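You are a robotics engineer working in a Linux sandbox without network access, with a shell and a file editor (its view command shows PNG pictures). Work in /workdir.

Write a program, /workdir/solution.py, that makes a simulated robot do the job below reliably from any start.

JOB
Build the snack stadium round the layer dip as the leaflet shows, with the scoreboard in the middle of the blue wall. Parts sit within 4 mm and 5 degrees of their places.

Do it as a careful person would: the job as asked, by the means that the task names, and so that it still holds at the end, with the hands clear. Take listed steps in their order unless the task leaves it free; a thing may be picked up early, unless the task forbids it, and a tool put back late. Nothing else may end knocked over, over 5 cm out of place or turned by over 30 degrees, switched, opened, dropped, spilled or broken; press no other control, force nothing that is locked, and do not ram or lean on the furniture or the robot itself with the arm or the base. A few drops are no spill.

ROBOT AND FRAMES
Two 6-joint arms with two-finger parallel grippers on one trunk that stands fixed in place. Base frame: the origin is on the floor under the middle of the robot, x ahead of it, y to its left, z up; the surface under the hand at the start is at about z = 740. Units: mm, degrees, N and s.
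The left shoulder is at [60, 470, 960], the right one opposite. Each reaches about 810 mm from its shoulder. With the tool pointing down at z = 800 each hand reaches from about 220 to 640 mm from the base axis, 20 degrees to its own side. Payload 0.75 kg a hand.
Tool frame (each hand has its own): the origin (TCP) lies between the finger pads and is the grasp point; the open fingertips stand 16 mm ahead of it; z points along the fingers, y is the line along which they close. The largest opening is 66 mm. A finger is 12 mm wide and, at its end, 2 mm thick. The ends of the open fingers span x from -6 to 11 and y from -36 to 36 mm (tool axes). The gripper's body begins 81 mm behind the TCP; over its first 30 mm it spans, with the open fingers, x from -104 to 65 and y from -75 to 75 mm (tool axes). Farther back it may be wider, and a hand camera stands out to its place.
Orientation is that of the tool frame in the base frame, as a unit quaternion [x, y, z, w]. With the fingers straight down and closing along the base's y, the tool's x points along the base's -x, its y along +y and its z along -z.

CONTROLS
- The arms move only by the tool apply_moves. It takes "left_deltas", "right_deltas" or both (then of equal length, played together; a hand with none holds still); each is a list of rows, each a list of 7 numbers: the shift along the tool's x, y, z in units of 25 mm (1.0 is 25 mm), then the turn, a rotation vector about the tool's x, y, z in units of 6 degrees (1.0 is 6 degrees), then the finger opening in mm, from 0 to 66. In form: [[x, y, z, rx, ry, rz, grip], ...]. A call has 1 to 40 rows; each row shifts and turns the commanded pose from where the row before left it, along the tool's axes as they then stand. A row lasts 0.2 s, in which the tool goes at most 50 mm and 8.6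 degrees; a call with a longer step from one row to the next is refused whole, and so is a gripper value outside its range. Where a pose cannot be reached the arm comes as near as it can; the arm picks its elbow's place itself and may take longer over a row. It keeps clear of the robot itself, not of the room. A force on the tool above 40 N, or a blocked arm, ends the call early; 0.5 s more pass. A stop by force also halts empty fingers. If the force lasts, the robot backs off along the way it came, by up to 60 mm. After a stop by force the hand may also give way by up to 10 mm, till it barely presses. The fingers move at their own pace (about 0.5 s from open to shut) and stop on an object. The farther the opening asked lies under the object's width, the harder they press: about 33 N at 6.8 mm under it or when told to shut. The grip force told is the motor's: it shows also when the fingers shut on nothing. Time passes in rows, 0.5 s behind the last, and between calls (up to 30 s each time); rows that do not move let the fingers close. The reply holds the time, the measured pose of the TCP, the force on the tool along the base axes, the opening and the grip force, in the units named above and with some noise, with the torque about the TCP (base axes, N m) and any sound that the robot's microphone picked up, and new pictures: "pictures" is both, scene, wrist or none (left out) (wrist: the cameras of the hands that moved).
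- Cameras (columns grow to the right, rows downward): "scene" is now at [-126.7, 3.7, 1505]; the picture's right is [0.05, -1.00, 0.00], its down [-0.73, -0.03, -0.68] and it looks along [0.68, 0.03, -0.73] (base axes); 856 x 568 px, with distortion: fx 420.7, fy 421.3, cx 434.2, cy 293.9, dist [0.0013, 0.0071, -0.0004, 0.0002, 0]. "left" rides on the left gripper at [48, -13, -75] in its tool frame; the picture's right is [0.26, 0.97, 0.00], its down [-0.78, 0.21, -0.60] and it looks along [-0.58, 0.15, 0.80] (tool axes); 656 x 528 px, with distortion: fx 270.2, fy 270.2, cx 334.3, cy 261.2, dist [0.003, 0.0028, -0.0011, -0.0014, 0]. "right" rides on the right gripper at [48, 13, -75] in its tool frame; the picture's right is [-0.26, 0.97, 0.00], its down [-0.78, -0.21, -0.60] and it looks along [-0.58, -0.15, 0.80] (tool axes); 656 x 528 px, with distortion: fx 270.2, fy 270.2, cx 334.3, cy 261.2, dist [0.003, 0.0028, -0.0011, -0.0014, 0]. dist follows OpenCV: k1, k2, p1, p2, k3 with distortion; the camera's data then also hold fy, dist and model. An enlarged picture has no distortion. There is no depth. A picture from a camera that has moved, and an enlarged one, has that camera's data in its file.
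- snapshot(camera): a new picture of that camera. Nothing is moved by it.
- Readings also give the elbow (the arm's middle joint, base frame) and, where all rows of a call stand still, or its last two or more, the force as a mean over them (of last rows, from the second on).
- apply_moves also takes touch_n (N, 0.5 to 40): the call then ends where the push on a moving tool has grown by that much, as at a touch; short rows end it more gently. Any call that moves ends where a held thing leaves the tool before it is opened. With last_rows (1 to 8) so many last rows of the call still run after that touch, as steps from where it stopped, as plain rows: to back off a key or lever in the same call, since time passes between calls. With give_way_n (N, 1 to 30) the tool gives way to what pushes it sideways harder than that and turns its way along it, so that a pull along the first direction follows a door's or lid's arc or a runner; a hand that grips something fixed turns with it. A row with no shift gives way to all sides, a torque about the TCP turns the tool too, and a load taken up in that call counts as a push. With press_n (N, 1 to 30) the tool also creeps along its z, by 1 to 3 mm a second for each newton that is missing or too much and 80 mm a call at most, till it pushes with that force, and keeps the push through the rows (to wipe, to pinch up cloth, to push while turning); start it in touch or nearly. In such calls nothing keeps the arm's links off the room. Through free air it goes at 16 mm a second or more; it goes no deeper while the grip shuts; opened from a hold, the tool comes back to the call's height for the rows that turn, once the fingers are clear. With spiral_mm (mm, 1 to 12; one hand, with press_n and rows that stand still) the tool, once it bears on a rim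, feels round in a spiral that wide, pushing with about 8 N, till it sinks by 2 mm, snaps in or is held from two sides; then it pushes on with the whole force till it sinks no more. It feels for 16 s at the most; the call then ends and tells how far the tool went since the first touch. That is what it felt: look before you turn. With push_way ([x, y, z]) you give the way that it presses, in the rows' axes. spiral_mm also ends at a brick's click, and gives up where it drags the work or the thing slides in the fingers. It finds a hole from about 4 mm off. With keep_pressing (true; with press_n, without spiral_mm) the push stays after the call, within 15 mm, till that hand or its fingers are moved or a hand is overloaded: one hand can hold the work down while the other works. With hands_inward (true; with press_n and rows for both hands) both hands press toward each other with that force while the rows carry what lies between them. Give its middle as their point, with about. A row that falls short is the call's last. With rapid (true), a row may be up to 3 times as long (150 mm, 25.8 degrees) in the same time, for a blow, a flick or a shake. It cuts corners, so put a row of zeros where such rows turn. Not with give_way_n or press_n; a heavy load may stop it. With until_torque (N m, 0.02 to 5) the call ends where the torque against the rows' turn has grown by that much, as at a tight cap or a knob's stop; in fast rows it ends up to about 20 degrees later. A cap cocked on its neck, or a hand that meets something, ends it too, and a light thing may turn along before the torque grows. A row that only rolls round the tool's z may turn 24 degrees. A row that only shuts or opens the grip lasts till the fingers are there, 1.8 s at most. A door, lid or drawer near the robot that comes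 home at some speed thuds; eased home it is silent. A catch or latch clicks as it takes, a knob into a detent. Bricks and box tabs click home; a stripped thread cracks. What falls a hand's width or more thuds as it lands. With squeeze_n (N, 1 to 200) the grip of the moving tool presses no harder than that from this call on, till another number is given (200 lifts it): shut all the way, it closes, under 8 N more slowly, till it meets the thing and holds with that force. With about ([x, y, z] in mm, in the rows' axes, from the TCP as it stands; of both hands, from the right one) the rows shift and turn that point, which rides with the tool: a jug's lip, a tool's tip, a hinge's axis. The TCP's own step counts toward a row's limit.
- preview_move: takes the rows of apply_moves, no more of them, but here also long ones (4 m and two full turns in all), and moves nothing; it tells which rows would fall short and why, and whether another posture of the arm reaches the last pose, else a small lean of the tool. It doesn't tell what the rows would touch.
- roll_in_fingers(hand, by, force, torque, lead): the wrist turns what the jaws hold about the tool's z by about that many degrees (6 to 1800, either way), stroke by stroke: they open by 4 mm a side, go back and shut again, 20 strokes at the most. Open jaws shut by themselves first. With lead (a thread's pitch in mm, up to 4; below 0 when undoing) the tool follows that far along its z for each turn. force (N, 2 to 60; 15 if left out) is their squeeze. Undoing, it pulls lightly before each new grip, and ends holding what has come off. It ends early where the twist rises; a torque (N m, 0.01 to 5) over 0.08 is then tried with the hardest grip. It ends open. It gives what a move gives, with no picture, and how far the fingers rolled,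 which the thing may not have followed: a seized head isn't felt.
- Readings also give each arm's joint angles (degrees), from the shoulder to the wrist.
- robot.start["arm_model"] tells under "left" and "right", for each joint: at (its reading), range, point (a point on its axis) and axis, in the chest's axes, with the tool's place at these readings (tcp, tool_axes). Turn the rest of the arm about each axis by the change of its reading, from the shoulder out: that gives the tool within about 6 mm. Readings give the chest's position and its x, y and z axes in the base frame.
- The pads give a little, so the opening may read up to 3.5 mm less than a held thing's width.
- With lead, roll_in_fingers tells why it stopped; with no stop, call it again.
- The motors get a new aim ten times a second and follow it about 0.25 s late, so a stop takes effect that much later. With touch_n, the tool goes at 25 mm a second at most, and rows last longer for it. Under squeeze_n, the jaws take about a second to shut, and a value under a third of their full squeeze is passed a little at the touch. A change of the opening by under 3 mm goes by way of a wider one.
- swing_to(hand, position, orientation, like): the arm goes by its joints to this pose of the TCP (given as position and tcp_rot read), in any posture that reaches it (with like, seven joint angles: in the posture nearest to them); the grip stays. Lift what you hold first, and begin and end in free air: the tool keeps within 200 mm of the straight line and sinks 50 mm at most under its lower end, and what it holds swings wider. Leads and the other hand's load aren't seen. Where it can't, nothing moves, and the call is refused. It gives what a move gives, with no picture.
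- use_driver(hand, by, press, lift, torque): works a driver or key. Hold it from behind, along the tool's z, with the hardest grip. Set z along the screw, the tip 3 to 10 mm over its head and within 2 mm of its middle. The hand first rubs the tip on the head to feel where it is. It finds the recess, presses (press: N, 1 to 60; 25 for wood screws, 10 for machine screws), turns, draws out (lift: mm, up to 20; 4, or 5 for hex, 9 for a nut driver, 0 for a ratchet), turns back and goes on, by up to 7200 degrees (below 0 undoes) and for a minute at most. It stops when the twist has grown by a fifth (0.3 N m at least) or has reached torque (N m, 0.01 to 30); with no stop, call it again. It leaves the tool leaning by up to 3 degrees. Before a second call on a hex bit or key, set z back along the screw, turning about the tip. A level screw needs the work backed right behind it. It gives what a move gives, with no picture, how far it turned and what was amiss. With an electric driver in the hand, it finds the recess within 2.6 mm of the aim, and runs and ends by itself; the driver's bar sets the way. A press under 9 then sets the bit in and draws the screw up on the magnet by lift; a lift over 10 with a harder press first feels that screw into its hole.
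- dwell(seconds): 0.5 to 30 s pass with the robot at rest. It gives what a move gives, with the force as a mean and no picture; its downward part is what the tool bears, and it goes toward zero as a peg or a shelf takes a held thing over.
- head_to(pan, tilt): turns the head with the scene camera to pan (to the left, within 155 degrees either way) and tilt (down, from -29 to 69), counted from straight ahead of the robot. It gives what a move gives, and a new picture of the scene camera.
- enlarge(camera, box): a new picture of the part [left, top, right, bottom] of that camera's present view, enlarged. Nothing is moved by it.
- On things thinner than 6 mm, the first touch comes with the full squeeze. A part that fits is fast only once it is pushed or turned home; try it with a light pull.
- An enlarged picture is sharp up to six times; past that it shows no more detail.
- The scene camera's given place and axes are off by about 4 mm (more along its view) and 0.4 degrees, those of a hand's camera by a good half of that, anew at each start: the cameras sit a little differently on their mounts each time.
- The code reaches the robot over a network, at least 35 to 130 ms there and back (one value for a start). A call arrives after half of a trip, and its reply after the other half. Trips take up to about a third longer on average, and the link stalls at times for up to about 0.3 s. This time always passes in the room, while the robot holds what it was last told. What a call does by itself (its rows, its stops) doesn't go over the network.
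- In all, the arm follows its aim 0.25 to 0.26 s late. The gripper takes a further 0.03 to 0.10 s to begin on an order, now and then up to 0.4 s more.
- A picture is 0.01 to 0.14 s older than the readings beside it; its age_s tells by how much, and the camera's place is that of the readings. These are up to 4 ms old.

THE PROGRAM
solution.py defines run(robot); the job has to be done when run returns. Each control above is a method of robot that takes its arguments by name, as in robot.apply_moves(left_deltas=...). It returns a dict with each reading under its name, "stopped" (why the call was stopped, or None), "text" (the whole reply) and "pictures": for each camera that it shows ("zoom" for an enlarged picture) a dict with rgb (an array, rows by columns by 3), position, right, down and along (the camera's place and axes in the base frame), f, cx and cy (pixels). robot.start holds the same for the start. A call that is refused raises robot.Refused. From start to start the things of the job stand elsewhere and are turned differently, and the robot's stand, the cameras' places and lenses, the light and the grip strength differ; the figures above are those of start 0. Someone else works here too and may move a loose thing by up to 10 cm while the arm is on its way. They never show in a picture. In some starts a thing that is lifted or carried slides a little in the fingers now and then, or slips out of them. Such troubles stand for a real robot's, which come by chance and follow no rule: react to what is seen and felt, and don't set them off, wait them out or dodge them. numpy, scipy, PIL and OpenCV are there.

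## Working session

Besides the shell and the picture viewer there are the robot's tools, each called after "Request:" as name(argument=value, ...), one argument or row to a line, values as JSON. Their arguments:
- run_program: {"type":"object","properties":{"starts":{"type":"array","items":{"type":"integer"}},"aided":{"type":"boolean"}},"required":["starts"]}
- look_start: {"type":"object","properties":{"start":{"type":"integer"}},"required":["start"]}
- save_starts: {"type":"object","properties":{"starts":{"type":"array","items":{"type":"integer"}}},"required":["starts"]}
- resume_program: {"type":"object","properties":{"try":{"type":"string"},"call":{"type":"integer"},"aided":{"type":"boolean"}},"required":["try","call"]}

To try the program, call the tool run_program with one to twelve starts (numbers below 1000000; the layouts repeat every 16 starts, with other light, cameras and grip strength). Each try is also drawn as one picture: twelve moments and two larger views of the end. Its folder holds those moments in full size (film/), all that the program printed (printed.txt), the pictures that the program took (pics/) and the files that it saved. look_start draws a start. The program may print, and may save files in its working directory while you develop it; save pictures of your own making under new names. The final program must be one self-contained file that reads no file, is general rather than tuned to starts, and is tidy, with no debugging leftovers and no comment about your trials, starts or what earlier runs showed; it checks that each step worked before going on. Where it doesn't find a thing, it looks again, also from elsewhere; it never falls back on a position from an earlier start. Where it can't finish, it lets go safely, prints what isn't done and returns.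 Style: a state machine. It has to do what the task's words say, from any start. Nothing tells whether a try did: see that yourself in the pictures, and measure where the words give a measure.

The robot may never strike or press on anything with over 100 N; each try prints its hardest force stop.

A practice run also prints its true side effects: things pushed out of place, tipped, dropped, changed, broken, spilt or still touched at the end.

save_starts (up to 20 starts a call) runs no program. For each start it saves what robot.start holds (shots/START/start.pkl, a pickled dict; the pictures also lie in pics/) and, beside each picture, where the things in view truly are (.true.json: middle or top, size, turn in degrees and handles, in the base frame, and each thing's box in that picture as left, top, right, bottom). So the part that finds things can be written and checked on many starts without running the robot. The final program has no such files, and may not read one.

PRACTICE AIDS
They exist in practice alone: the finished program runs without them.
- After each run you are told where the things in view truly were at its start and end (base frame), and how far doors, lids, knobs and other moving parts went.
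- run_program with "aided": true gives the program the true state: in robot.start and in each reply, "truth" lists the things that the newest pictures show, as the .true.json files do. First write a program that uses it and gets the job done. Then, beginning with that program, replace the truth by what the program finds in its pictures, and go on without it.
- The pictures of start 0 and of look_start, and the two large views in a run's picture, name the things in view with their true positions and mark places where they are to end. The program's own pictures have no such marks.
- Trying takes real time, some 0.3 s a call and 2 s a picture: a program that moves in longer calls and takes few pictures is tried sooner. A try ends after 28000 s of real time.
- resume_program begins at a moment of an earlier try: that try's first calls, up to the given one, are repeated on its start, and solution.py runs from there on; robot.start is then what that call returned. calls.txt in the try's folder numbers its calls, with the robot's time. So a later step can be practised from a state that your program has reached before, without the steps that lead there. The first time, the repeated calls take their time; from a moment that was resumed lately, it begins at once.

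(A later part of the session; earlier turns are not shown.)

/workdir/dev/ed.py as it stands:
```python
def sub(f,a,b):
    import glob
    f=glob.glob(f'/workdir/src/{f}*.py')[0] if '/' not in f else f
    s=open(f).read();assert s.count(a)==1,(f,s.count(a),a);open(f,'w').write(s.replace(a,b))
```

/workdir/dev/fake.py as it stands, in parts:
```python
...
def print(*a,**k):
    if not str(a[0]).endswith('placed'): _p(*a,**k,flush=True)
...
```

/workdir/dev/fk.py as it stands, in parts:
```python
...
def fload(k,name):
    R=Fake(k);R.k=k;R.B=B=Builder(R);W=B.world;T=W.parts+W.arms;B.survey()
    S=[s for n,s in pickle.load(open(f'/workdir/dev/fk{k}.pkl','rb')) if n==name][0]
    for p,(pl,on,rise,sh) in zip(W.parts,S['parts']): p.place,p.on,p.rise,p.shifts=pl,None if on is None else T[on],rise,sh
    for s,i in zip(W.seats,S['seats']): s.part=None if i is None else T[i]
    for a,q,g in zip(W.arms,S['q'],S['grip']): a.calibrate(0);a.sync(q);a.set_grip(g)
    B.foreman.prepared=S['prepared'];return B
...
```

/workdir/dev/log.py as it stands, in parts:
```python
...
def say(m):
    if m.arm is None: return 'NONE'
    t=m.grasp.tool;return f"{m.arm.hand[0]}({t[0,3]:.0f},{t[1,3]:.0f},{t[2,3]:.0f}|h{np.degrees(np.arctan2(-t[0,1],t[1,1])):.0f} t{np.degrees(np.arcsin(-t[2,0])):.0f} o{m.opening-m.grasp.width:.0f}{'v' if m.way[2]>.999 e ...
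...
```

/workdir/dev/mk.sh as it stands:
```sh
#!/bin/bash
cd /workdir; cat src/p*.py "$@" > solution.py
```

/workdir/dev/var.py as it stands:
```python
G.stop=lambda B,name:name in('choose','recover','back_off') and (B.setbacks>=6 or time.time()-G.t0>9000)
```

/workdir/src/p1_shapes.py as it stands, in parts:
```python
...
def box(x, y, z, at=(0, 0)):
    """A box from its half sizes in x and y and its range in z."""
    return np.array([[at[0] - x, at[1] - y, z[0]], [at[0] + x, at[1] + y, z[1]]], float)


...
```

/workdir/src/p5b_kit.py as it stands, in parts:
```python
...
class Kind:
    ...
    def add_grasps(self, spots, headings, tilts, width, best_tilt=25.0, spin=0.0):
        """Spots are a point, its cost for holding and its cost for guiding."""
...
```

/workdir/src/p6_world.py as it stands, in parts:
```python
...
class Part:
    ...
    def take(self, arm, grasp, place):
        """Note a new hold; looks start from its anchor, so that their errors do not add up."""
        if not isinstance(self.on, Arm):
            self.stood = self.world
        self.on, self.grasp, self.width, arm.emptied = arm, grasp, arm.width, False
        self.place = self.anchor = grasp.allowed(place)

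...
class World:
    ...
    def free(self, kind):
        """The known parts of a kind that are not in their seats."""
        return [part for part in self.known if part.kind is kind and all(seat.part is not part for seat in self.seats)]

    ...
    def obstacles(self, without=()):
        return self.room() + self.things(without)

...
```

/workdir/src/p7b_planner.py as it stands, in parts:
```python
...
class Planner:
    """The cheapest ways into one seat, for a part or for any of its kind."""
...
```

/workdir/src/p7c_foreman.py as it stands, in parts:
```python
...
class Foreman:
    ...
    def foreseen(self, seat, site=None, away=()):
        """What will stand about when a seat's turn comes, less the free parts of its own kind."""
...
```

```bash
cd /workdir/dev; export OMP_NUM_THREADS=1; grep -n "solid" ../src/p1_shapes.py ../src/p3_vision.py ../src/p3b_search.py | head -20; cat > e.py <<'EOF'
from ed import sub
sub('p2','''    shape.solid = np.array([box(2.5, 2.5, (0, 95))]
''','''    shape.solid = np.array([box(2, 2, (0, 95))]
''')
sub('p5b','''                 .add_grasps([((0, 0, 34), 0.3, 5), ((0, 0, 46), 0, 0.3), ((0, 0, 55), 0, 0)],
                             range(0, 360, 30), range(-40, 111, 10), 5, spin=4)
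''','''                 .add_grasps([((0, 0, 34), 0.3, 5), ((0, 0, 46), 0, 0.3), ((0, 0, 55), 0, 0)],
                             range(0, 360, 90), range(-40, 111, 10), 5, spin=4)
                 .add_grasps([((0, 0, 46), 0.7, 0.3), ((0, 0, 55), 0.7, 0)], (-45, -22, 22, 45), range(30, 91, 10), 5, spin=4)
''')
EOF
python3 e.py; cat > t.py <<'EOF'
from fk import *
for k in map(int,sys.argv[1:]):
  B=fload(k,'left pennant');W=B.world;F=B.foreman;t=time.time()
  seat=W.next_seat;out=[]
  if k==15: print(len(seat.kind.grasps))
  for s in W.seats[-2:]:
    for p in W.free(seat.kind):
      P=Planner(W,s,W.obstacles([p]) if s is seat else F.foreseen(s),p);m=P.take(1)
      out.append(say(m))
  print(k,*out,f'{time.time()-t:.0f}s')
EOF
python3 t.py 0 1 2 3 4 5 6 7 > fo/b0 2>&1 &
cd /workdir/dev; export OMP_NUM_THREADS=1; python3 t.py 15 8 9 10 11 12 13 14 > fo/b1 2>&1; wait; cat fo/b0 fo/b1; grep -h "pennant\[" fo/a? fo/a1? | cut -c1-190
```

```text
../src/p1_shapes.py:43:        self.boxes = self.solid = np.array(boxes).reshape(-1, 2, 3)
../src/p1_shapes.py:92:        self.solid = np.vstack([self.solid, [[ends.min(0) - margin, ends.max(0) + margin]]])
../src/p1_shapes.py:110:        return np.array([self.solid[:, 0].min(0), self.solid[:, 1].max(0)])
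../src/p3_vision.py:126:def blocked(eye, points, solids):
../src/p3_vision.py:129:    for boxes, place in solids:
../src/p3_vision.py:158:    def lay_out(self, solids):
../src/p3_vision.py:178:        index = index[~blocked(camera[:3, 3], sharp[index], [*solids, *self.covers, *picture.covers, (shape.boxes, place)])]
../src/p3_vision.py:230:def fit(sights, solids=(), search=True, rounds=3):
../src/p3_vision.py:240:            sight.lay_out([(s.boxes, f.world) for s, f in solids if f is not sight.frame])
0 l(0,0,55|h-0 t50 o16v)1.2 l(0,0,55|h-0 t50 o16v)1.2 l(0,0,86|h-0 t-20 o16v)14.7 l(0,0,86|h-0 t-0 o16v)15.6 8s
1 l(0,0,55|h-0 t20 o16v)0.2 l(0,0,55|h-0 t20 o16v)0.2 l(0,0,86|h-0 t-0 o16v)15.6 l(0,0,86|h-0 t-0 o16v)15.9 4s
2 l(0,0,55|h-0 t40 o16v)1.0 l(0,0,55|h-0 t40 o16v)1.0 l(0,0,86|h-0 t-20 o16v)14.7 l(0,0,86|h-0 t-0 o16v)15.7 8s
3 l(0,0,55|h-0 t40 o16v)0.8 l(0,0,55|h-0 t40 o16z)0.8 l(0,0,86|h-0 t-0 o16v)15.7 l(0,0,86|h-0 t30 o16z)23.2 11s
4 l(0,0,55|h22 t50 o16z)2.8 l(0,0,55|h22 t50 o16z)3.0 r(0,0,86|h180 t40 o16z)3.2 l(0,0,86|h-0 t10 o16z)16.8 7s
5 l(0,0,55|h-0 t40 o16v)0.5 l(0,0,55|h-0 t40 o16v)0.5 l(0,0,86|h-0 t-20 o16v)14.7 l(0,0,86|h-0 t-0 o16v)15.6 8s
6 l(0,0,55|h-0 t20 o16v)0.1 l(0,0,55|h-0 t20 o16z)0.1 l(0,0,86|h-0 t-0 o16v)15.6 l(0,0,86|h-0 t-0 o16v)16.4 6s
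7 l(0,0,55|h-0 t20 o16v)0.4 l(0,0,55|h-0 t20 o16z)0.4 l(0,0,86|h-0 t-0 o16v)15.6 l(0,0,86|h-0 t10 o16z)17.3 8s
188
15 l(0,0,55|h22 t50 o16z)1.8 l(0,0,55|h22 t50 o10z)3.1 l(0,0,86|h-0 t10 o16z)17.7 NONE 4s
8 l(0,0,55|h-0 t40 o16v)0.6 l(0,0,55|h-0 t40 o16z)0.6 l(0,0,86|h-0 t-0 o16v)15.5 l(0,0,86|h-0 t10 o16z)19.9 7s
9 l(0,0,55|h-0 t50 o16v)1.1 l(0,0,55|h-0 t50 o16v)1.1 l(0,0,86|h-0 t-0 o16v)15.7 l(0,0,86|h-0 t-20 o16v)14.7 6s
10 l(0,0,55|h-0 t50 o16v)1.3 l(0,0,55|h-0 t50 o16v)1.3 l(0,0,86|h-0 t-20 o16v)14.7 l(0,0,86|h-0 t-0 o16v)15.6 9s
11 l(0,0,55|h-0 t50 o16v)1.4 l(0,0,55|h-0 t50 o16v)1.4 l(0,0,86|h-0 t-0 o16v)15.7 l(0,0,86|h-0 t30 o16z)23.1 11s
12 l(0,0,55|h-0 t50 o16v)1.7 l(0,0,55|h-0 t50 o16v)1.7 l(0,0,86|h-0 t-0 o16v)15.6 l(0,0,86|h-0 t10 o16z)18.5 10s
13 l(0,0,55|h-0 t40 o16v)0.9 l(0,0,55|h-0 t40 o16v)0.9 l(0,0,86|h-0 t-0 o16v)15.5 l(0,0,86|h-0 t10 o16z)17.7 8s
14 l(0,0,55|h-0 t20 o16v)0.2 l(0,0,55|h-0 t20 o16v)0.2 l(0,0,86|h-0 t-20 o16v)14.7 l(0,0,86|h-0 t-20 o16v)14.7 10s
  1066 pennant[530. 181.]->left pennant [8s] l(0,0,55|h-0 t50 o16z)1.2  [0s] l(0,0,55|h-0 t50 o16z)0.7  
  1102 pennant[480. 179.]->right pennant [4s] l(0,0,86|h-0 t-20 o16v)14.7  [0s] r(0,0,46|h-0 t80 o16z)14.6  [0s] r(0,0,46|h-0 t80 o16v)2.8  The stadium is built.
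   887 pennant[592. 274.]->left pennant [4s] l(0,0,55|h-0 t20 o16v)0.4  [0s] l(0,0,55|h-0 t20 o16v)0.0  
   916 pennant[542. 274.]->right pennant [2s] l(0,0,86|h-0 t-0 o16v)15.6  [0s] r(0,0,46|h-0 t80 o16z)15.6  [0s] r(0,0,46|h-0 t80 o16v)2.9  The stadium is built.
  1002 pennant[560. 211.]->left pennant [6s] l(0,0,55|h-0 t50 o16z)1.1  [0s] l(0,0,55|h-0 t50 o16z)0.6  
  1038 pennant[509. 212.]->right pennant [3s] l(0,0,86|h180 t20 o16v)14.6  [0s] r(0,0,46|h-0 t80 o16z)14.5     !! near TAKE_OVER left pennant hand 0.2 cargo 9.0
   949 pennant[617. 231.]->left pennant [6s] l(0,0,55|h-0 t40 o16z)1.1  [0s] l(0,0,55|h-0 t40 o16z)0.7  
   985 pennant[568. 229.]->right pennant [2s] l(0,0,86|h-0 t-0 o16v)15.8  [0s] r(0,0,46|h-0 t80 o16z)15.6     !! near GRASP right arm hand -0.3 cargo 9.0
   998 pennant[504.  85.]->left pennant [5s] l(0,0,86|h-0 t70 o16z)6.4  [0s] l(0,0,86|h-0 t70 o16v)5.3  
  1034 pennant[452.  88.]->right pennant [0s] r(0,0,86|h180 t40 o16z)3.6  [0s] r(0,0,86|h180 t40 o16v)2.4  The stadium is built.
   996 pennant[536. 189.]->left pennant [6s] l(0,0,55|h-0 t40 o16z)0.5  [0s] l(0,0,55|h-0 t40 o16z)0.2  
  1032 pennant[486. 186.]->right pennant [3s] l(0,0,86|h180 t20 o16v)14.6  [0s] r(0,0,46|h-0 t80 o16z)14.5     !! near TAKE_OVER left pennant hand -0.9 cargo 9.0
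   847 pennant[604. 287.]->left pennant [3s] l(0,0,55|h-0 t20 o16z)0.2     !! near GRASP left pennant hand -1.3 cargo 9.0
   877 pennant[554. 288.]->right pennant [1s] l(0,0,86|h-0 t-0 o16v)15.6     !! near GRASP left pennant hand -2.4 cargo 9.0
   890 pennant[599. 230.]->left pennant [6s] l(0,0,55|h-0 t40 o16z)0.5  [0s] l(0,0,55|h-0 t40 o16v)0.2  
   919 pennant[550. 223.]->right pennant [2s] l(0,0,86|h-0 t-0 o16v)15.6  [0s] r(0,0,46|h-0 t80 o16z)15.6  [0s] r(0,0,46|h-0 t80 o16v)2.8  The stadium is built.
   940 pennant[587. 191.]->left pennant [5s] l(0,0,55|h-0 t40 o16z)1.1  [0s] l(0,0,55|h-0 t40 o16z)0.5     !! near RELEASE left pennant hand -0.0 cargo 9.0
   976 pennant[537. 198.]->right pennant [2s] l(0,0,86|h-0 t-0 o16v)15.6  [0s] r(0,0,46|h-0 t80 o16z)15.5     !! near TAKE_OVER left arm hand 0.2 cargo 9.0
   940 pennant[544. 179.]->left pennant [5s] l(0,0,55|h-0 t50 o16z)1.1  [0s] l(0,0,55|h-0 t50 o16z)0.6  
   977 pennant[493. 181.]->right pennant [2s] l(0,0,86|h-0 t-20 o16v)14.7  [0s] r(0,0,46|h-0 t80 o16z)14.6     !! near GRASP right arm hand 0.8 cargo 9.0
  1094 pennant[541. 183.]->left pennant [7s] l(0,0,55|h-0 t50 o16z)1.3  [0s] l(0,0,55|h-0 t50 o16z)0.8  
  1131 pennant[492. 185.]->right pennant [3s] l(0,0,86|h-0 t-20 o16v)14.7  [0s] r(0,0,46|h-0 t80 o16z)14.6     !! near GRASP right pennant hand -2.4 cargo 9.0
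   972 pennant[589. 174.]->left pennant [7s] l(0,0,55|h-0 t50 o16z)1.8  [0s] l(0,0,55|h-0 t50 o16z)1.3  
  1008 pennant[538. 175.]->right pennant [3s] l(0,0,86|h-0 t-0 o16v)15.9  [0s] r(0,0,46|h-0 t80 o16z)15.6     !! near GRASP right pennant hand -0.8 cargo 9.0
  1054 pennant[579. 174.]->left pennant [8s] l(0,0,55|h-0 t50 o16z)1.5  [0s] l(0,0,55|h-0 t50 o16z)1.0  
  1090 pennant[530. 176.]->right pennant [4s] l(0,0,86|h-0 t-0 o16v)15.6     !! near GRASP left pennant hand 0.9 cargo 9.0
  1029 pennant[571. 184.]->left pennant [4s] l(0,0,55|h-0 t50 o16z)1.1     !! near GRASP left pennant hand 0.3 cargo 9.0
  1065 pennant[521. 184.]->right pennant [2s] l(0,0,86|h-0 t-0 o16v)15.6  [0s] r(0,0,46|h-0 t80 o16z)15.6     !! near TAKE_OVER left arm hand -2.8 cargo 9.0
   907 pennant[505. 250.]->left pennant [8s] l(0,0,55|h-0 t20 o16v)0.3     !! near GRASP left pennant hand -2.7 cargo 9.0
   943 pennant[455. 248.]->right pennant [4s] l(0,0,86|h-0 t-20 o16z)14.7     !! near GRASP left pennant hand -1.2 cargo 9.0
   983 pennant[602. 226.]->left pennant [2s] l(0,0,55|h-0 t60 o16z)8.5  [0s] l(0,0,55|h-0 t60 o16v)7.0  CHOOSE: no pennant can be brought to its place
```

```bash
cd /workdir/dev; export OMP_NUM_THREADS=1; (SEED=118 python3 fk.py 15 > fo/c0 2>&1;  SEED=121 python3 fk.py 4 > fo/c1 2>&1 ) &
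cd /workdir/dev; export OMP_NUM_THREADS=1; SEED=115 python3 fk.py 15 > fo/c3 2>&1;  SEED=122 python3 fk.py 15 > fo/c4 2>&1; wait; grep -H "==\|drag\|CHOOSE\|Trace\|ROUTE\|pennant\[" fo/c[0134] | cut -c1-170; ./mk.sh dev/log.py dev/var.py; cd ..; python3 -c "import solution"; ls -la solution.py
```

```text
fo/c0:   103 base[522.  -3.]->drag[-44. -10.  -5.] [0s] l(60,-125,31|h180 t-40 o16v)0.6     !! near GRASP left base hand -7.1 cargo 9.0
fo/c0:   300 white tray[ 662. -257.]->drag[-85. -31.   0.] [3s] r(0,3,41|h180 t-19 o14v)3.0 pinch 
fo/c0:  1006 pennant[645. 233.]->left pennant [4s] l(0,0,55|h22 t50 o10z)3.1  [0s] l(0,0,55|h22 t50 o16z)0.6     !! near CARRY left corner post hand 25.0 cargo -2.1
fo/c0:  1042 pennant[596. 235.]->right pennant [3s] l(0,0,86|h-0 t10 o16z)18.7  [0s] r(0,0,46|h-0 t90 o16z)16.9     !! near TAKE_OVER left arm hand -0.8 cargo 9.0
fo/c0:== 15 seats 18 sim 1110 calls 509 pics 484 cpu 139
fo/c1:   106 base[ 481. -164.]->drag[-44. -11.  -5.] [0s] r(60,-125,31|h180 t-40 o16v)0.6  
fo/c1:   784 holder[421.  82.]->drag[-36.   0.   0.] [2s] l(-50,0,25|h180 t20 o16v)0.3  
fo/c1:   896 pennant[502.  83.]->left pennant [6s] l(0,0,55|h22 t50 o16z)3.2  [0s] l(0,0,55|h22 t50 o16z)0.8  
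fo/c1:   932 pennant[450.  85.]->right pennant [0s] r(0,0,86|h180 t40 o16z)2.7  [0s] r(0,0,86|h180 t40 o16v)2.2  The stadium is built.
fo/c1:== 4 seats 18 sim 983 calls 442 pics 433 cpu 137
fo/c3:   103 base[528. -13.]->drag[-44. -10.  -5.] [0s] l(60,-125,31|h180 t-40 o16v)0.6     !! near GRASP left base hand 0.2 cargo 9.0
fo/c3:   298 white tray[ 668. -267.]->drag[-85. -31.   0.] [2s] r(0,3,41|h180 t-19 o14v)3.3 pinch 
fo/c3:   983 pennant[651. 223.]->left pennant [3s] l(0,0,55|h22 t50 o10z)3.1     !! near GRASP left pennant hand -1.6 cargo 9.0
fo/c3:  1019 pennant[602. 226.]->right pennant [3s] l(0,0,86|h-0 t10 o16z)20.3  [0s] r(0,0,46|h-0 t90 o16z)16.8     !! near TAKE_OVER left pennant hand 0.8 cargo 9.0
fo/c3:== 15 seats 18 sim 1087 calls 487 pics 466 cpu 137
fo/c4:   106 base[517.  -7.]->drag[-44. -10.  -5.] [0s] l(60,-125,31|h180 t-40 o16v)0.6  
fo/c4:   317 white tray[ 657. -261.]->drag[-85. -31.   0.] [2s] r(0,3,41|h180 t-19 o14v)2.8 pinch    !! near GRASP right white tray hand 0.4 cargo 9.0
fo/c4:  1030 pennant[639. 229.]->left pennant [4s] l(0,0,55|h22 t50 o10z)3.1  [0s] l(0,0,55|h22 t50 o16z)0.6  
fo/c4:  1066 pennant[591. 232.]->right pennant [3s] l(0,0,86|h-0 t10 o16z)17.6  [0s] r(0,0,46|h-0 t90 o16z)16.9     !! near GRASP right pennant hand -0.8 cargo 9.0
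fo/c4:== 15 seats 18 sim 1134 calls 513 pics 491 cpu 104
-rw-r--r-- 1 agent agent 155308 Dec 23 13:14 solution.py
```

Request:
run_program(
  starts=[79,95,52,45,44,39],
)

```text
start 79: the program ran to its end; ended at 1823 s after 1407 calls; force stops 0; side effects: none; picture: runs/026_start79/film.png
truly, at the start (base frame, mm): stadium base middle [530.0, -5.0, 750.0], turned -90.0 degrees; layer dip dish middle [408.0, -326.0, 770.0], turned 81.0 degrees; red snack tray middle [521.0, -333.0, 761.0], turned -91.0 degrees; blue snack tray middle [587.0, -325.0, 761.0], turned -90.0 degrees; white snack tray middle [669.0, -258.0, 761.0], turned -78.0 degrees; black snack tray middle [668.0, -385.0, 761.0], turned -104.0 degrees; red stadium wall middle [558.0, 472.0, 778.0], turned -4.0 degrees; blue stadium wall middle [556.0, 436.0, 778.0], turned -4.0 degrees; white stadium wall middle [554.0, 400.0, 778.0], turned -4.0 degrees; white stadium wall middle [551.0, 365.0, 778.0], turned -4.0 degrees; corner post middle [441.0, 536.0, 782.0], turned -134.0 degrees; corner post middle [351.0, 164.0, 782.0], turned 100.0 degrees; corner post middle [358.0, 272.0, 782.0], turned 61.0 degrees; corner post middle [717.0, 132.0, 782.0], turned 84.0 degrees; goal post middle [437.0, 240.0, 808.0], turned -92.0 degrees; orange pennant middle [602.0, 211.0, 792.0], turned -92.0 degrees
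truly, at the end (base frame, mm): stadium base middle [482.0, -14.0, 750.0], turned -94.0 degrees; layer dip dish middle [483.0, -14.0, 779.0], turned -94.0 degrees; red snack tray middle [399.0, -8.0, 770.0], turned -93.0 degrees; blue snack tray middle [567.0, -18.0, 770.0], turned -93.0 degrees; white snack tray middle [491.0, 112.0, 770.0], turned -4.0 degrees; black snack tray middle [475.0, -140.0, 770.0], turned 177.0 degrees; red stadium wall middle [363.0, -7.0, 793.0], turned -93.0 degrees; blue stadium wall middle [602.0, -20.0, 793.0], turned 87.0 degrees; white stadium wall middle [473.0, -176.0, 793.0], turned -4.0 degrees; white stadium wall middle [491.0, 148.0, 793.0], turned -3.0 degrees; corner post middle [592.0, -184.0, 791.0], turned 176.0 degrees; corner post middle [372.0, 156.0, 791.0], turned -4.0 degrees; corner post middle [353.0, -169.0, 791.0], turned 177.0 degrees; corner post middle [612.0, 142.0, 791.0], turned 86.0 degrees; goal post middle [488.0, 76.0, 812.0], turned -93.0 degrees; orange pennant middle [594.0, -161.0, 854.0], turned 86.0 degrees
[1200 L241] RELEASE: the scoreboard does not sit in its place
[1407 L280] The stadium is built.
seats 18 calls 1407 real 3572

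start 95: the program ran to its end; ended at 1851 s after 1495 calls; force stops 0; side effects: none; picture: runs/026_start95/film.png
truly, at the start (base frame, mm): stadium base middle [530.0, -5.0, 750.0], turned -90.0 degrees; layer dip dish middle [408.0, -326.0, 770.0], turned 81.0 degrees; red snack tray middle [521.0, -333.0, 761.0], turned -91.0 degrees; blue snack tray middle [587.0, -325.0, 761.0], turned -90.0 degrees; white snack tray middle [669.0, -258.0, 761.0], turned -78.0 degrees; black snack tray middle [668.0, -385.0, 761.0], turned -104.0 degrees; red stadium wall middle [558.0, 472.0, 778.0], turned -4.0 degrees; blue stadium wall middle [556.0, 436.0, 778.0], turned -4.0 degrees; white stadium wall middle [554.0, 400.0, 778.0], turned -4.0 degrees; white stadium wall middle [551.0, 365.0, 778.0], turned -4.0 degrees; corner post middle [441.0, 536.0, 782.0], turned -134.0 degrees; corner post middle [351.0, 164.0, 782.0], turned 100.0 degrees; corner post middle [358.0, 272.0, 782.0], turned 61.0 degrees; corner post middle [717.0, 132.0, 782.0], turned 84.0 degrees; goal post middle [437.0, 240.0, 808.0], turned -92.0 degrees; orange pennant middle [602.0, 211.0, 792.0], turned -92.0 degrees
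truly, at the end (base frame, mm): stadium base middle [488.0, -13.0, 750.0], turned -93.0 degrees; layer dip dish middle [489.0, -12.0, 779.0], turned -93.0 degrees; red snack tray middle [403.0, -7.0, 770.0], turned -93.0 degrees; blue snack tray middle [572.0, -17.0, 770.0], turned -93.0 degrees; white snack tray middle [495.0, 113.0, 770.0], turned -3.0 degrees; black snack tray middle [481.0, -139.0, 770.0], turned 177.0 degrees; red stadium wall middle [367.0, -5.0, 793.0], turned -93.0 degrees; blue stadium wall middle [607.0, -18.0, 793.0], turned 87.0 degrees; white stadium wall middle [478.0, -176.0, 793.0], turned -3.0 degrees; white stadium wall middle [496.0, 150.0, 793.0], turned -3.0 degrees; corner post middle [598.0, -183.0, 791.0], turned 86.0 degrees; corner post middle [358.0, -170.0, 791.0], turned -93.0 degrees; corner post middle [376.0, 157.0, 791.0], turned -93.0 degrees; corner post middle [616.0, 143.0, 791.0], turned 87.0 degrees; goal post middle [493.0, 76.0, 812.0], turned -93.0 degrees; orange pennant middle [600.0, -160.0, 854.0], turned 87.0 degrees
[1199 L237] RELEASE: the scoreboard does not sit in its place
[1263 L250] RELEASE: the scoreboard does not sit in its place
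[1314 L260] RELEASE: the scoreboard does not sit in its place
[1495 L297] The stadium is built.
seats 18 calls 1495 real 3717

start 52: the program ran to its end; ended at 1767 s after 1309 calls; force stops 0; side effects: none; picture: runs/026_start52/film.png
truly, at the start (base frame, mm): stadium base middle [480.0, -160.0, 750.0], turned -89.0 degrees; layer dip dish middle [352.0, -537.0, 770.0], turned -104.0 degrees; red snack tray middle [458.0, -475.0, 761.0], turned -90.0 degrees; blue snack tray middle [531.0, -540.0, 761.0], turned 99.0 degrees; white snack tray middle [612.0, -417.0, 761.0], turned -92.0 degrees; black snack tray middle [617.0, -574.0, 761.0], turned -89.0 degrees; red stadium wall middle [475.0, 309.0, 778.0], turned 5.0 degrees; blue stadium wall middle [479.0, 273.0, 778.0], turned 5.0 degrees; white stadium wall middle [482.0, 237.0, 778.0], turned 5.0 degrees; white stadium wall middle [485.0, 202.0, 778.0], turned 5.0 degrees; corner post middle [336.0, 181.0, 782.0], turned -64.0 degrees; corner post middle [289.0, 11.0, 782.0], turned -33.0 degrees; corner post middle [540.0, 428.0, 782.0], turned 122.0 degrees; corner post middle [715.0, 139.0, 782.0], turned -52.0 degrees; goal post middle [320.0, 88.0, 808.0], turned -91.0 degrees; orange pennant middle [485.0, 63.0, 792.0], turned -91.0 degrees
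truly, at the end (base frame, mm): stadium base middle [437.0, -173.0, 750.0], turned -94.0 degrees; layer dip dish middle [437.0, -172.0, 779.0], turned 85.0 degrees; red snack tray middle [353.0, -165.0, 770.0], turned -94.0 degrees; blue snack tray middle [521.0, -179.0, 770.0], turned 85.0 degrees; white snack tray middle [447.0, -45.0, 770.0], turned -4.0 degrees; black snack tray middle [428.0, -300.0, 770.0], turned 176.0 degrees; red stadium wall middle [317.0, -165.0, 793.0], turned -95.0 degrees; blue stadium wall middle [556.0, -183.0, 793.0], turned 85.0 degrees; white stadium wall middle [425.0, -336.0, 793.0], turned -4.0 degrees; white stadium wall middle [450.0, -11.0, 793.0], turned -4.0 degrees; corner post middle [544.0, -345.0, 791.0], turned -4.0 degrees; corner post middle [569.0, -20.0, 791.0], turned 86.0 degrees; corner post middle [305.0, -326.0, 791.0], turned 176.0 degrees; corner post middle [330.0, -1.0, 791.0], turned -5.0 degrees; goal post middle [443.0, -83.0, 812.0], turned -94.0 degrees; orange pennant middle [545.0, -323.0, 854.0], turned 86.0 degrees
[145 L20] LIFT: the right arm stopped: stopped in row 8 (right hand): the held thing left the tool; the commanded pose is now the measured one
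[1309 L258] The stadium is built.
seats 18 calls 1309 real 3357

start 45: the program ran to its end; ended at 1428 s after 1071 calls; force stops 0; side effects: none; picture: runs/026_start45/film.png
truly, at the start (base frame, mm): stadium base middle [503.0, -67.0, 750.0], turned -90.0 degrees; layer dip dish middle [365.0, -345.0, 770.0], turned -92.0 degrees; red snack tray middle [390.0, -499.0, 761.0], turned 3.0 degrees; blue snack tray middle [539.0, -390.0, 761.0], turned -88.0 degrees; white snack tray middle [605.0, -329.0, 761.0], turned -89.0 degrees; black snack tray middle [613.0, -457.0, 761.0], turned -89.0 degrees; red stadium wall middle [495.0, 362.0, 778.0], turned -17.0 degrees; blue stadium wall middle [485.0, 328.0, 778.0], turned -17.0 degrees; white stadium wall middle [474.0, 293.0, 778.0], turned -17.0 degrees; white stadium wall middle [464.0, 259.0, 778.0], turned -17.0 degrees; corner post middle [314.0, -74.0, 782.0], turned -159.0 degrees; corner post middle [598.0, 500.0, 782.0], turned 55.0 degrees; corner post middle [313.0, 121.0, 782.0], turned -32.0 degrees; corner post middle [702.0, 243.0, 782.0], turned 90.0 degrees; goal post middle [370.0, 179.0, 808.0], turned -90.0 degrees; orange pennant middle [536.0, 156.0, 792.0], turned -90.0 degrees
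truly, at the end (base frame, mm): stadium base middle [461.0, -81.0, 750.0], turned -96.0 degrees; layer dip dish middle [462.0, -80.0, 779.0], turned -96.0 degrees; red snack tray middle [377.0, -72.0, 770.0], turned 85.0 degrees; blue snack tray middle [544.0, -88.0, 770.0], turned -96.0 degrees; white snack tray middle [474.0, 47.0, 770.0], turned 174.0 degrees; black snack tray middle [450.0, -206.0, 770.0], turned -6.0 degrees; red stadium wall middle [341.0, -69.0, 793.0], turned -95.0 degrees; blue stadium wall middle [579.0, -93.0, 793.0], turned 84.0 degrees; white stadium wall middle [444.0, -243.0, 793.0], turned -5.0 degrees; white stadium wall middle [476.0, 81.0, 793.0], turned -6.0 degrees; corner post middle [565.0, -254.0, 791.0], turned 84.0 degrees; corner post middle [596.0, 70.0, 791.0], turned -6.0 degrees; corner post middle [326.0, -231.0, 791.0], turned 84.0 degrees; corner post middle [357.0, 94.0, 791.0], turned 84.0 degrees; goal post middle [470.0, 9.0, 812.0], turned -96.0 degrees; orange pennant middle [594.0, 48.0, 854.0], turned -96.0 degrees
[305 L56] APPROACH: the black tray has been moved
[1071 L227] The stadium is built.
seats 18 calls 1071 real 2869

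start 44: the program ran to its end; ended at 1755 s after 1229 calls; force stops 0; side effects: none; picture: runs/026_start44/film.png
truly, at the start (base frame, mm): stadium base middle [493.0, -59.0, 750.0], turned -89.0 degrees; layer dip dish middle [351.0, -372.0, 770.0], turned -95.0 degrees; red snack tray middle [466.0, -395.0, 761.0], turned -85.0 degrees; blue snack tray middle [537.0, -375.0, 761.0], turned -90.0 degrees; white snack tray middle [614.0, -331.0, 761.0], turned -103.0 degrees; black snack tray middle [627.0, -473.0, 761.0], turned -85.0 degrees; red stadium wall middle [450.0, 424.0, 778.0], turned 0.0 degrees; blue stadium wall middle [450.0, 388.0, 778.0], turned 0.0 degrees; white stadium wall middle [450.0, 352.0, 778.0], turned 0.0 degrees; white stadium wall middle [450.0, 316.0, 778.0], turned 0.0 degrees; corner post middle [411.0, 254.0, 782.0], turned -127.0 degrees; corner post middle [627.0, 234.0, 782.0], turned 9.0 degrees; corner post middle [288.0, 145.0, 782.0], turned 155.0 degrees; corner post middle [416.0, 530.0, 782.0], turned 99.0 degrees; goal post middle [391.0, 181.0, 808.0], turned -90.0 degrees; orange pennant middle [557.0, 158.0, 792.0], turned -90.0 degrees
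truly, at the end (base frame, mm): stadium base middle [445.0, -68.0, 750.0], turned -94.0 degrees; layer dip dish middle [446.0, -69.0, 779.0], turned -94.0 degrees; red snack tray middle [360.0, -63.0, 770.0], turned -94.0 degrees; blue snack tray middle [530.0, -73.0, 770.0], turned -94.0 degrees; white snack tray middle [454.0, 59.0, 770.0], turned 176.0 degrees; black snack tray middle [435.0, -195.0, 770.0], turned -4.0 degrees; red stadium wall middle [324.0, -59.0, 793.0], turned -94.0 degrees; blue stadium wall middle [564.0, -78.0, 793.0], turned 86.0 degrees; white stadium wall middle [433.0, -232.0, 793.0], turned -4.0 degrees; white stadium wall middle [454.0, 95.0, 793.0], turned -4.0 degrees; corner post middle [553.0, -239.0, 791.0], turned 176.0 degrees; corner post middle [575.0, 87.0, 791.0], turned 176.0 degrees; corner post middle [335.0, 103.0, 791.0], turned -4.0 degrees; corner post middle [314.0, -223.0, 791.0], turned 176.0 degrees; goal post middle [451.0, 22.0, 812.0], turned -93.0 degrees; orange pennant middle [555.0, -216.0, 854.0], turned 86.0 degrees
[223 L37] GRASP: the blue tray does not show where it should be
[1229 L246] The stadium is built.
seats 18 calls 1229 real 3354

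start 39: the program ran to its end; ended at 1870 s after 1338 calls; force stops 0; side effects: none; picture: runs/026_start39/film.png
truly, at the start (base frame, mm): stadium base middle [430.0, -5.0, 750.0], turned -90.0 degrees; layer dip dish middle [320.0, -306.0, 770.0], turned -89.0 degrees; red snack tray middle [423.0, -359.0, 761.0], turned -90.0 degrees; blue snack tray middle [495.0, -314.0, 761.0], turned -88.0 degrees; white snack tray middle [569.0, -284.0, 761.0], turned -96.0 degrees; black snack tray middle [570.0, -415.0, 761.0], turned -90.0 degrees; red stadium wall middle [436.0, 446.0, 778.0], turned 1.0 degrees; blue stadium wall middle [436.0, 410.0, 778.0], turned 1.0 degrees; white stadium wall middle [437.0, 374.0, 778.0], turned 1.0 degrees; white stadium wall middle [438.0, 338.0, 778.0], turned 1.0 degrees; corner post middle [286.0, 269.0, 782.0], turned -94.0 degrees; corner post middle [415.0, 535.0, 782.0], turned 174.0 degrees; corner post middle [728.0, 247.0, 782.0], turned -171.0 degrees; corner post middle [563.0, 291.0, 782.0], turned -97.0 degrees; goal post middle [386.0, 210.0, 808.0], turned -82.0 degrees; orange pennant middle [554.0, 211.0, 792.0], turned -82.0 degrees
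truly, at the end (base frame, mm): stadium base middle [430.0, -6.0, 750.0], turned -90.0 degrees; layer dip dish middle [431.0, -6.0, 779.0], turned 90.0 degrees; red snack tray middle [347.0, -6.0, 770.0], turned -90.0 degrees; blue snack tray middle [515.0, -5.0, 770.0], turned -90.0 degrees; white snack tray middle [431.0, 120.0, 770.0], turned 0.0 degrees; black snack tray middle [432.0, -133.0, 770.0], turned -180.0 degrees; red stadium wall middle [310.0, -7.0, 793.0], turned -90.0 degrees; blue stadium wall middle [551.0, -5.0, 793.0], turned 90.0 degrees; white stadium wall middle [428.0, 157.0, 793.0], turned 0.0 degrees; white stadium wall middle [431.0, -168.0, 793.0], turned 0.0 degrees; corner post middle [550.0, 157.0, 791.0], turned 91.0 degrees; corner post middle [312.0, -170.0, 791.0], turned -180.0 degrees; corner post middle [552.0, -168.0, 791.0], turned -90.0 degrees; corner post middle [309.0, 156.0, 791.0], turned -180.0 degrees; goal post middle [430.0, 83.0, 812.0], turned -89.0 degrees; orange pennant middle [552.0, -145.0, 854.0], turned 91.0 degrees
[868 L158] RELEASE: the blue wall does not sit in its place
[984 L182] CHOOSE: no white wall can be brought to its place
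[994 L182] CHOOSE: no white wall can be brought to its place
[1338 L254] The stadium is built.
seats 18 calls 1338 real 3546
```

```bash
cd /workdir; cat dev/log.py | head -70; grep -n "drag\|DRAG" runs/026_start{79,95,44,45,52}/log.txt | cut -c1-260 | head -40; sed -n 150,300p src/p5_arm.py
```

```text
# ---- development only ----
import pickle,traceback,time,builtins,os
np.set_printoptions(precision=1,suppress=True,linewidth=220)
D6=np.array([1,1,1,57.3,57.3,57.3])
LOG=open('log.txt','w',buffering=1)
def log(*a): builtins.print(*a,file=LOG)
def print(*a):
    log('>>>',*a)
    if not str(a[0]).endswith('placed'): builtins.print(f'[{G.calls} L{G.n}]',*a)
class G: calls=0;n=0;B=None;looks=[];sends=[];picno={};t0=time.time();state=None;stop=None
class Counting:
    def __init__(s,r): s._r=r;s.start=r.start;s.Refused=r.Refused
    def __getattr__(s,n):
        f=getattr(s._r,n)
        def g(**k):
            G.calls+=1;r=f(**k);G.last=r if "time" in r else G.last
            for p in r.get('pictures',{}).values(): G.picno[id(p['rgb'])]=G.calls
            return r
        return g
def say(m):
    if m.arm is None: return 'NONE'
    t=m.grasp.tool;return f"{m.arm.hand[0]}({t[0,3]:.0f},{t[1,3]:.0f},{t[2,3]:.0f}|h{np.degrees(np.arctan2(-t[0,1],t[1,1])):.0f} t{np.degrees(np.arcsin(-t[2,0])):.0f} o{m.opening-m.grasp.width:.0f}{'v' if m.way[2]>.999 else 'z'}){m.cost:.1f}"+(' pinch' if m.grasp.squared else '')
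def drawn(pic,sights):
    im=pic.rgb.copy()
    for s in sights:
        if s.picture is pic and s.count:
            for p,w in zip(s.pixels,getattr(s,'support',np.zeros(s.count))): cv2.circle(im,(int(p[0]*16),int(p[1]*16)),14,(0,255,0) if w>0.5 else (255,0,255),-1,cv2.LINE_AA,4)
    return im
def state_of(B):
    W=B.world;T=W.parts+W.arms;ix=lambda t:None if t is None else T.index(t)
    return dict(parts=[(p.place,ix(p.on),p.rise,p.shifts) for p in W.parts],holds=[(p.anchor,p.grasp and vars(p.grasp)|dict(squared=None)) for p in W.parts],names=[s.name for s in W.seats],seats=[ix(s.part) for s in W.seats],
        arms=[{k:copy.deepcopy(getattr(a,k)) for k in('q','aim','errors','stand','grip','load','width','learned','white','synced')} for a in W.arms],
        head=W.overview and (W.overview.camera.world,W.overview.white),prepared=B.foreman.prepared,calls=G.calls)
def restore(B,S):
    W=B.world;T=W.parts+W.arms
    for p,(pl,on,rise,sh) in zip(W.parts,S['parts']): p.place,p.on,p.rise,p.shifts=pl,None if on is None else T[on],rise,sh
    for s,i in zip(W.seats,S['seats']): s.part=None if i is None else T[i]
    for a,d in zip(W.arms,S['arms']):
        a.assume(d['errors'])
        for k,v in d.items(): setattr(a,k,v)
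    B.foreman.prepared=S['prepared']
_pinit=Picture.__init__
def pinit(s,data,white=None): _pinit(s,data,white);s.no=G.picno.get(id(data['rgb']));s.data={k:v for k,v in data.items() if k!='rgb'}
Picture.__init__=pinit
_look=World.look
def look(s,*a,**k): G.seen=_look(s,*a,**k);G.tries=getattr(G,'tries',0)+1;return G.seen
World.look=look
_confirm=World.confirm
def confirm(s,pictures,doubts,*a,**k):
    G.n+=1;G.tries=0;T=s.parts+s.arms;before={t:(t.world if t in s.arms else t.place) for t in doubts};t0=time.time()
    G.looks.append(dict(n=G.n,state=G.state,S=state_of(G.B),doubts=[(T.index(t),d) for t,d in doubts.items()],pics=[(p.no,p.arm and p.arm.hand,p.data) for p in pictures]))
    try: return _confirm(s,pictures,doubts,*a,**k)
    finally:
        im=np.hstack([cv2.resize(drawn(p,s.sights),None,fx=528/p.rgb.shape[0],fy=528/p.rgb.shape[0],interpolation=cv2.INTER_AREA)[:528] for p in pictures])
        cv2.imwrite(f'L{G.n:03d}.jpg',im[...,::-1],[1,88])
        out=[]
        for t in doubts:
            if t in s.arms: out.append(f'{t.hand[0]}{twist_between(before[t],t.world)[:3]}w{t.width}'+''.join(f'c{twist_between(t.linkage.forward(t.q)@t.mount,p.told)[:3]}' for p in pictures if p.arm is t))
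            else:
                sg=[g for g in s.sights if g.shape is t.shape and (t.on in s.arms or np.abs(g.frame.prior-before[t]).max()<1e-6)]
                out.append(f"{t.name[:9]} {'/'.join(f'{g.agreement:.2f}x{g.count}' for g in sg)} {twist_between(before[t],t.place)*D6}")
        e=G.B.errand;mf=''
        if e and e.turn is not None and G.state in('CARRY','ALIGN','PECK','BACK_OFF','PUSH','RELEASE'): mf=f'ERR{twist_between(np.eye(4),inverse(G.B.goal)@e.part.world)*D6} '+aimed()
        log(f'    L{G.n} x{G.tries} {time.time()-t0:.1f}s',' | '.join(out),mf)
World.confirm=confirm
_send=Arm.send
def send(s,aims):
    q0=s.q.copy()
runs/026_start79/log.txt:48:ERRAND base[536.  -4.]->drag cpu0 l(60,-125,31|h180 t-40 o16v)0.7
runs/026_start79/log.txt:58:  DRAG call 82 t183 real 409
runs/026_start79/log.txt:117:ERRAND holder[544. 238.]->drag cpu2 l(125,0,25|h180 t40 o16v)1.3
runs/026_start79/log.txt:126:  DRAG call 170 t303 real 638
runs/026_start79/log.txt:172:  DRAG call 233 t382 real 787
runs/026_start79/log.txt:290:ERRAND white tray[ 677. -258.]->drag cpu2 r(-25,3,41|h-0 t-0 o14v)5.7 pinch
runs/026_start79/log.txt:302:  DRAG call 375 t553 real 1108
runs/026_start95/log.txt:49:ERRAND base[525.  -3.]->drag cpu0 l(60,-125,31|h180 t-40 o16v)0.7
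runs/026_start95/log.txt:58:  DRAG call 82 t175 real 408
runs/026_start95/log.txt:119:ERRAND holder[518. 239.]->drag cpu1 l(125,0,25|h180 t40 o16v)1.0
runs/026_start95/log.txt:124:ERRAND holder[531. 238.]->drag cpu1 l(125,0,25|h180 t40 o16v)1.1
runs/026_start95/log.txt:135:  DRAG call 180 t311 real 669
runs/026_start95/log.txt:181:  DRAG call 243 t388 real 810
runs/026_start95/log.txt:308:ERRAND white tray[ 666. -256.]->drag cpu2 r(-25,3,41|h-0 t-0 o14v)5.5 pinch
runs/026_start95/log.txt:321:  DRAG call 396 t568 real 1159
runs/026_start44/log.txt:24:ERRAND base[499. -54.]->drag cpu20 l(60,-125,31|h180 t-40 o16v)0.6
runs/026_start44/log.txt:36:  DRAG call 51 t157 real 365
runs/026_start44/log.txt:68:ERRAND holder[495. 186.]->drag cpu2 l(-125,0,25|h-0 t40 o16v)0.5
runs/026_start44/log.txt:76:  DRAG call 102 t240 real 517
runs/026_start45/log.txt:75:ERRAND base[504. -62.]->drag cpu0 r(60,-125,31|h180 t-0 o16v)0.7
runs/026_start45/log.txt:88:  DRAG call 121 t246 real 543
runs/026_start45/log.txt:95:ERRAND holder[471. 184.]->drag cpu3 l(-125,0,25|h-0 t40 o16v)0.5
runs/026_start45/log.txt:104:  DRAG call 139 t278 real 593
runs/026_start52/log.txt:49:ERRAND base[ 474. -161.]->drag cpu0 r(60,-125,31|h180 t-40 o16v)0.6
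runs/026_start52/log.txt:59:  DRAG call 83 t206 real 465
runs/026_start52/log.txt:916:ERRAND holder[415.  86.]->drag cpu2 l(32,0,25|h-0 t10 o16v)0.1
runs/026_start52/log.txt:926:  DRAG call 1086 t1461 real 2849
        steps = np.linspace(-most, most, 81)
        options = shifted(tool, np.outer(steps, inward))
        return options[np.argmin(np.clip(self.strain(options), 2.5, 1e3) + np.abs(steps) / 10)]

    def calibrate(self, views):
        """Fit the arm's errors to views: (angles, the camera's pose as seen, its covariance)."""
        slack = np.diag(np.r_[np.full(3, 0.15), np.full(3, 0.04 * DEG)] ** 2)
        weights = [np.linalg.inv(np.linalg.cholesky(0.1 * covariance + slack)) for _, _, covariance in views]

        def misses(values):
            self.assume(values * ERROR_SIZES)
            return np.concatenate([weight @ twist_between(self.pose_at(q) @ self.eye, camera)
                                   for (q, camera, _), weight in zip(views, weights)] + [values])

        values = least_squares(misses, np.zeros(len(ERROR_SIZES)), max_nfev=8).x
        return np.linalg.norm(misses(values)[:6 * len(views)].reshape(-1, 6), axis=1)

    def band(self, q):
        """How far the aim must lie below and above each joint for it to move."""
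        own, pull = self.torques(q, 0), self.torques(q, self.load)
        half = FRICTION + 0.07 * DEG * np.abs(pull) * (np.arange(6) == SHOULDER)
        middle = -own * OWN_SAG - (pull - own) * LOAD_SAG
        return np.array([middle - half, middle + half]) + self.learned

    def sync(self, q):
        """Swing to these angles, which also makes the robot's aim known."""
        tool = self.linkage.forward(q)
        like = np.insert(q * self.linkage.sign / DEG, 2, 0.0)
        self.note(self.robot.swing_to(hand=self.hand, position=tool[:3, 3].tolist(), like=like.tolist(),
                                      orientation=Rotation.from_matrix(tool[:3, :3]).as_quat().tolist()))
        self.aim, self.synced, self.way = q.copy(), True, np.zeros(6)

    def refresh(self):
        """Tell the robot the aim anew, for its own sum of the rows creeps away from it."""
        self.sync(self.aim)

    def rows(self, aims):
        rows, last = [], self.aim
        for aim in aims:
            count = 1
            while True:
                tools = [self.linkage.forward(q) for q in np.linspace(last, aim, count + 1)]
                if all((np.array(gap_between(a, b)) < ROW_LIMIT).all() for a, b in zip(tools, tools[1:])):
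                    break
                count += 1
            rows += [row_between(a, b, self.grip) for a, b in zip(tools, tools[1:])]
            last = aim
        return rows

    def send(self, aims):
        """Play aims for the joints; after an early stop the robot's aim is only roughly known."""
        rows = self.rows(aims)
        while rows:
            part, rows = rows[:40], rows[40:]
            self.note(self.robot.apply_moves(**{self.hand + "_deltas": part}, pictures="none"))
            if self.reply["stopped"]:
                self.aim, self.synced = self.q.copy(), False
                raise Setback(f"the {self.hand} arm stopped: {self.reply['stopped']}")
        self.aim = aims[-1].copy()

        self.grip = opening
        self.send([self.aim] * 2)

    def relax(self):
        """Stop pressing, without moving."""
        band = self.band(self.q)
        self.send([self.q + np.clip(self.aim - self.q, *(band + band.mean(0)) / 2)])
        self.way = np.zeros(6)

    def follow(self, path, learn=True):
        """Go through joint angles, with the aim leading each joint by its friction."""
        last, lead, run, aims = self.q, self.aim - self.q, np.zeros(6), []
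        for q in path:
            low, high = self.band(q)
            step = (q - last) * (np.abs(q - last) > FINEST_STEP)
            last, run = last + step, np.where(run * step < 0, step, run + step)
            lead = np.where(run > 0, high, np.where(run < 0, low, lead))
            aims.append(last + lead)
        self.send(aims)
        self.way = np.where(run == 0, self.way, np.sign(run))
        if learn:
            short = np.clip(last - self.q, -0.7 * DEG, 0.7 * DEG) * (np.abs(run) > 0.5 * DEG)
            self.learn(np.where([run < 0, run > 0], 0.6, 0.3) * short)

    def learn(self, change):
        self.learned = np.clip(self.learned + change, -1.2 * DEG, 1.2 * DEG)

    def shake(self, change):
        """Turn some joints by less than their friction allows, and leave none on the verge of slipping."""
        moved, target = change != 0, self.q + change
        rest = np.where(moved, target + self.band(target).mean(0), self.aim - 0.7 * FRICTION * self.way)
        self.send([rest + moved * SHAKE_SIZE * swing for swing in SHAKE])
        self.way = np.zeros(6)
        self.learn(0.5 * moved * (target - self.q))

    def nodded(self, q, point, rise):
        """The angles after the shoulder alone has raised a point in the hand."""
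        return q + np.eye(6)[SHOULDER] * rise / self.linkage.jacobian(q, point)[2, SHOULDER]

    def nod(self, point, rise, learn=True):
        self.follow([self.nodded(self.q, point, rise * share) for share in (0.5, 1)], learn)

    def paced(self, corners, speed=1.0):
        """Rows along a line through joint angles that start and end gently; after a stop, a stretched elbow creeps."""
        corners = np.array([self.q, *corners])
        if not np.isfinite(corners).all():
            raise Setback(f"the {self.hand} arm cannot reach that far")
        fine = np.concatenate([np.linspace(a, b, 8, endpoint=False) for a, b in zip(corners, corners[1:])]
                              + [corners[-1:]])
        tools = [self.linkage.forward(q) for q in fine]
        steps = [(np.array(gap_between(a, b)) / ROW_LIMIT).max() / 0.85 for a, b in zip(tools, tools[1:])]
        if not self.synced:
            steps = np.maximum(steps, np.abs(np.diff(fine[:, 2])) / WARY_STEP * (self.crook(fine[1:]) < WARY_CROOK))
        run = np.r_[0, np.cumsum(steps)] + 1e-9 * np.arange(len(fine))
        marks = [run[-1]]
        while marks[-1] > 0:
            marks.append(marks[-1] - min(speed, 0.03 + 1.2 * (run[-1] - marks[-1]), 0.25 + 0.5 * marks[-1]))
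        return np.column_stack([np.interp(marks[-2::-1] + marks[:1], run, joint) for joint in fine.T])

    def swing(self, corners, speed=1.0, learn=True):
        self.follow(self.paced(corners, speed), learn)

    def line(self, *tools, speed=0.3, learn=True):
        """Go through poses in straight lines."""
        path = []
        for start, end in zip((self.world, *tools), tools):
            twist = twist_between(start, end)
            count = int(np.linalg.norm(twist[:3]) / 15) + 1
            path += [self.reach(nudged(start, twist * k / count)) for k in range(1, count + 1)]
        self.swing(path, speed, learn)

    def haul(self, tool):
        """Go to a pose against the drag of a table, aiming beyond it by as much as the soft joints give."""
        beyond = np.zeros(3)
        for _ in range(3):
            self.line(shifted(tool, beyond), speed=0.1, learn=False)
            short = (tool - self.world)[:3, 3] * (1, 1, 0)
            if np.linalg.norm(short) < 2.5:
                return
            beyond = np.clip(beyond + 0.9 * short, -20, 20)

    def settle(self, tool, tolerance, tries=3):
        """Correct in free air till the tool is within a tolerance, in mm and degrees."""
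        for _ in range(tries):
            if max(gap_between(self.world, tool)) > tolerance:
                self.line(tool, speed=0.2)
```

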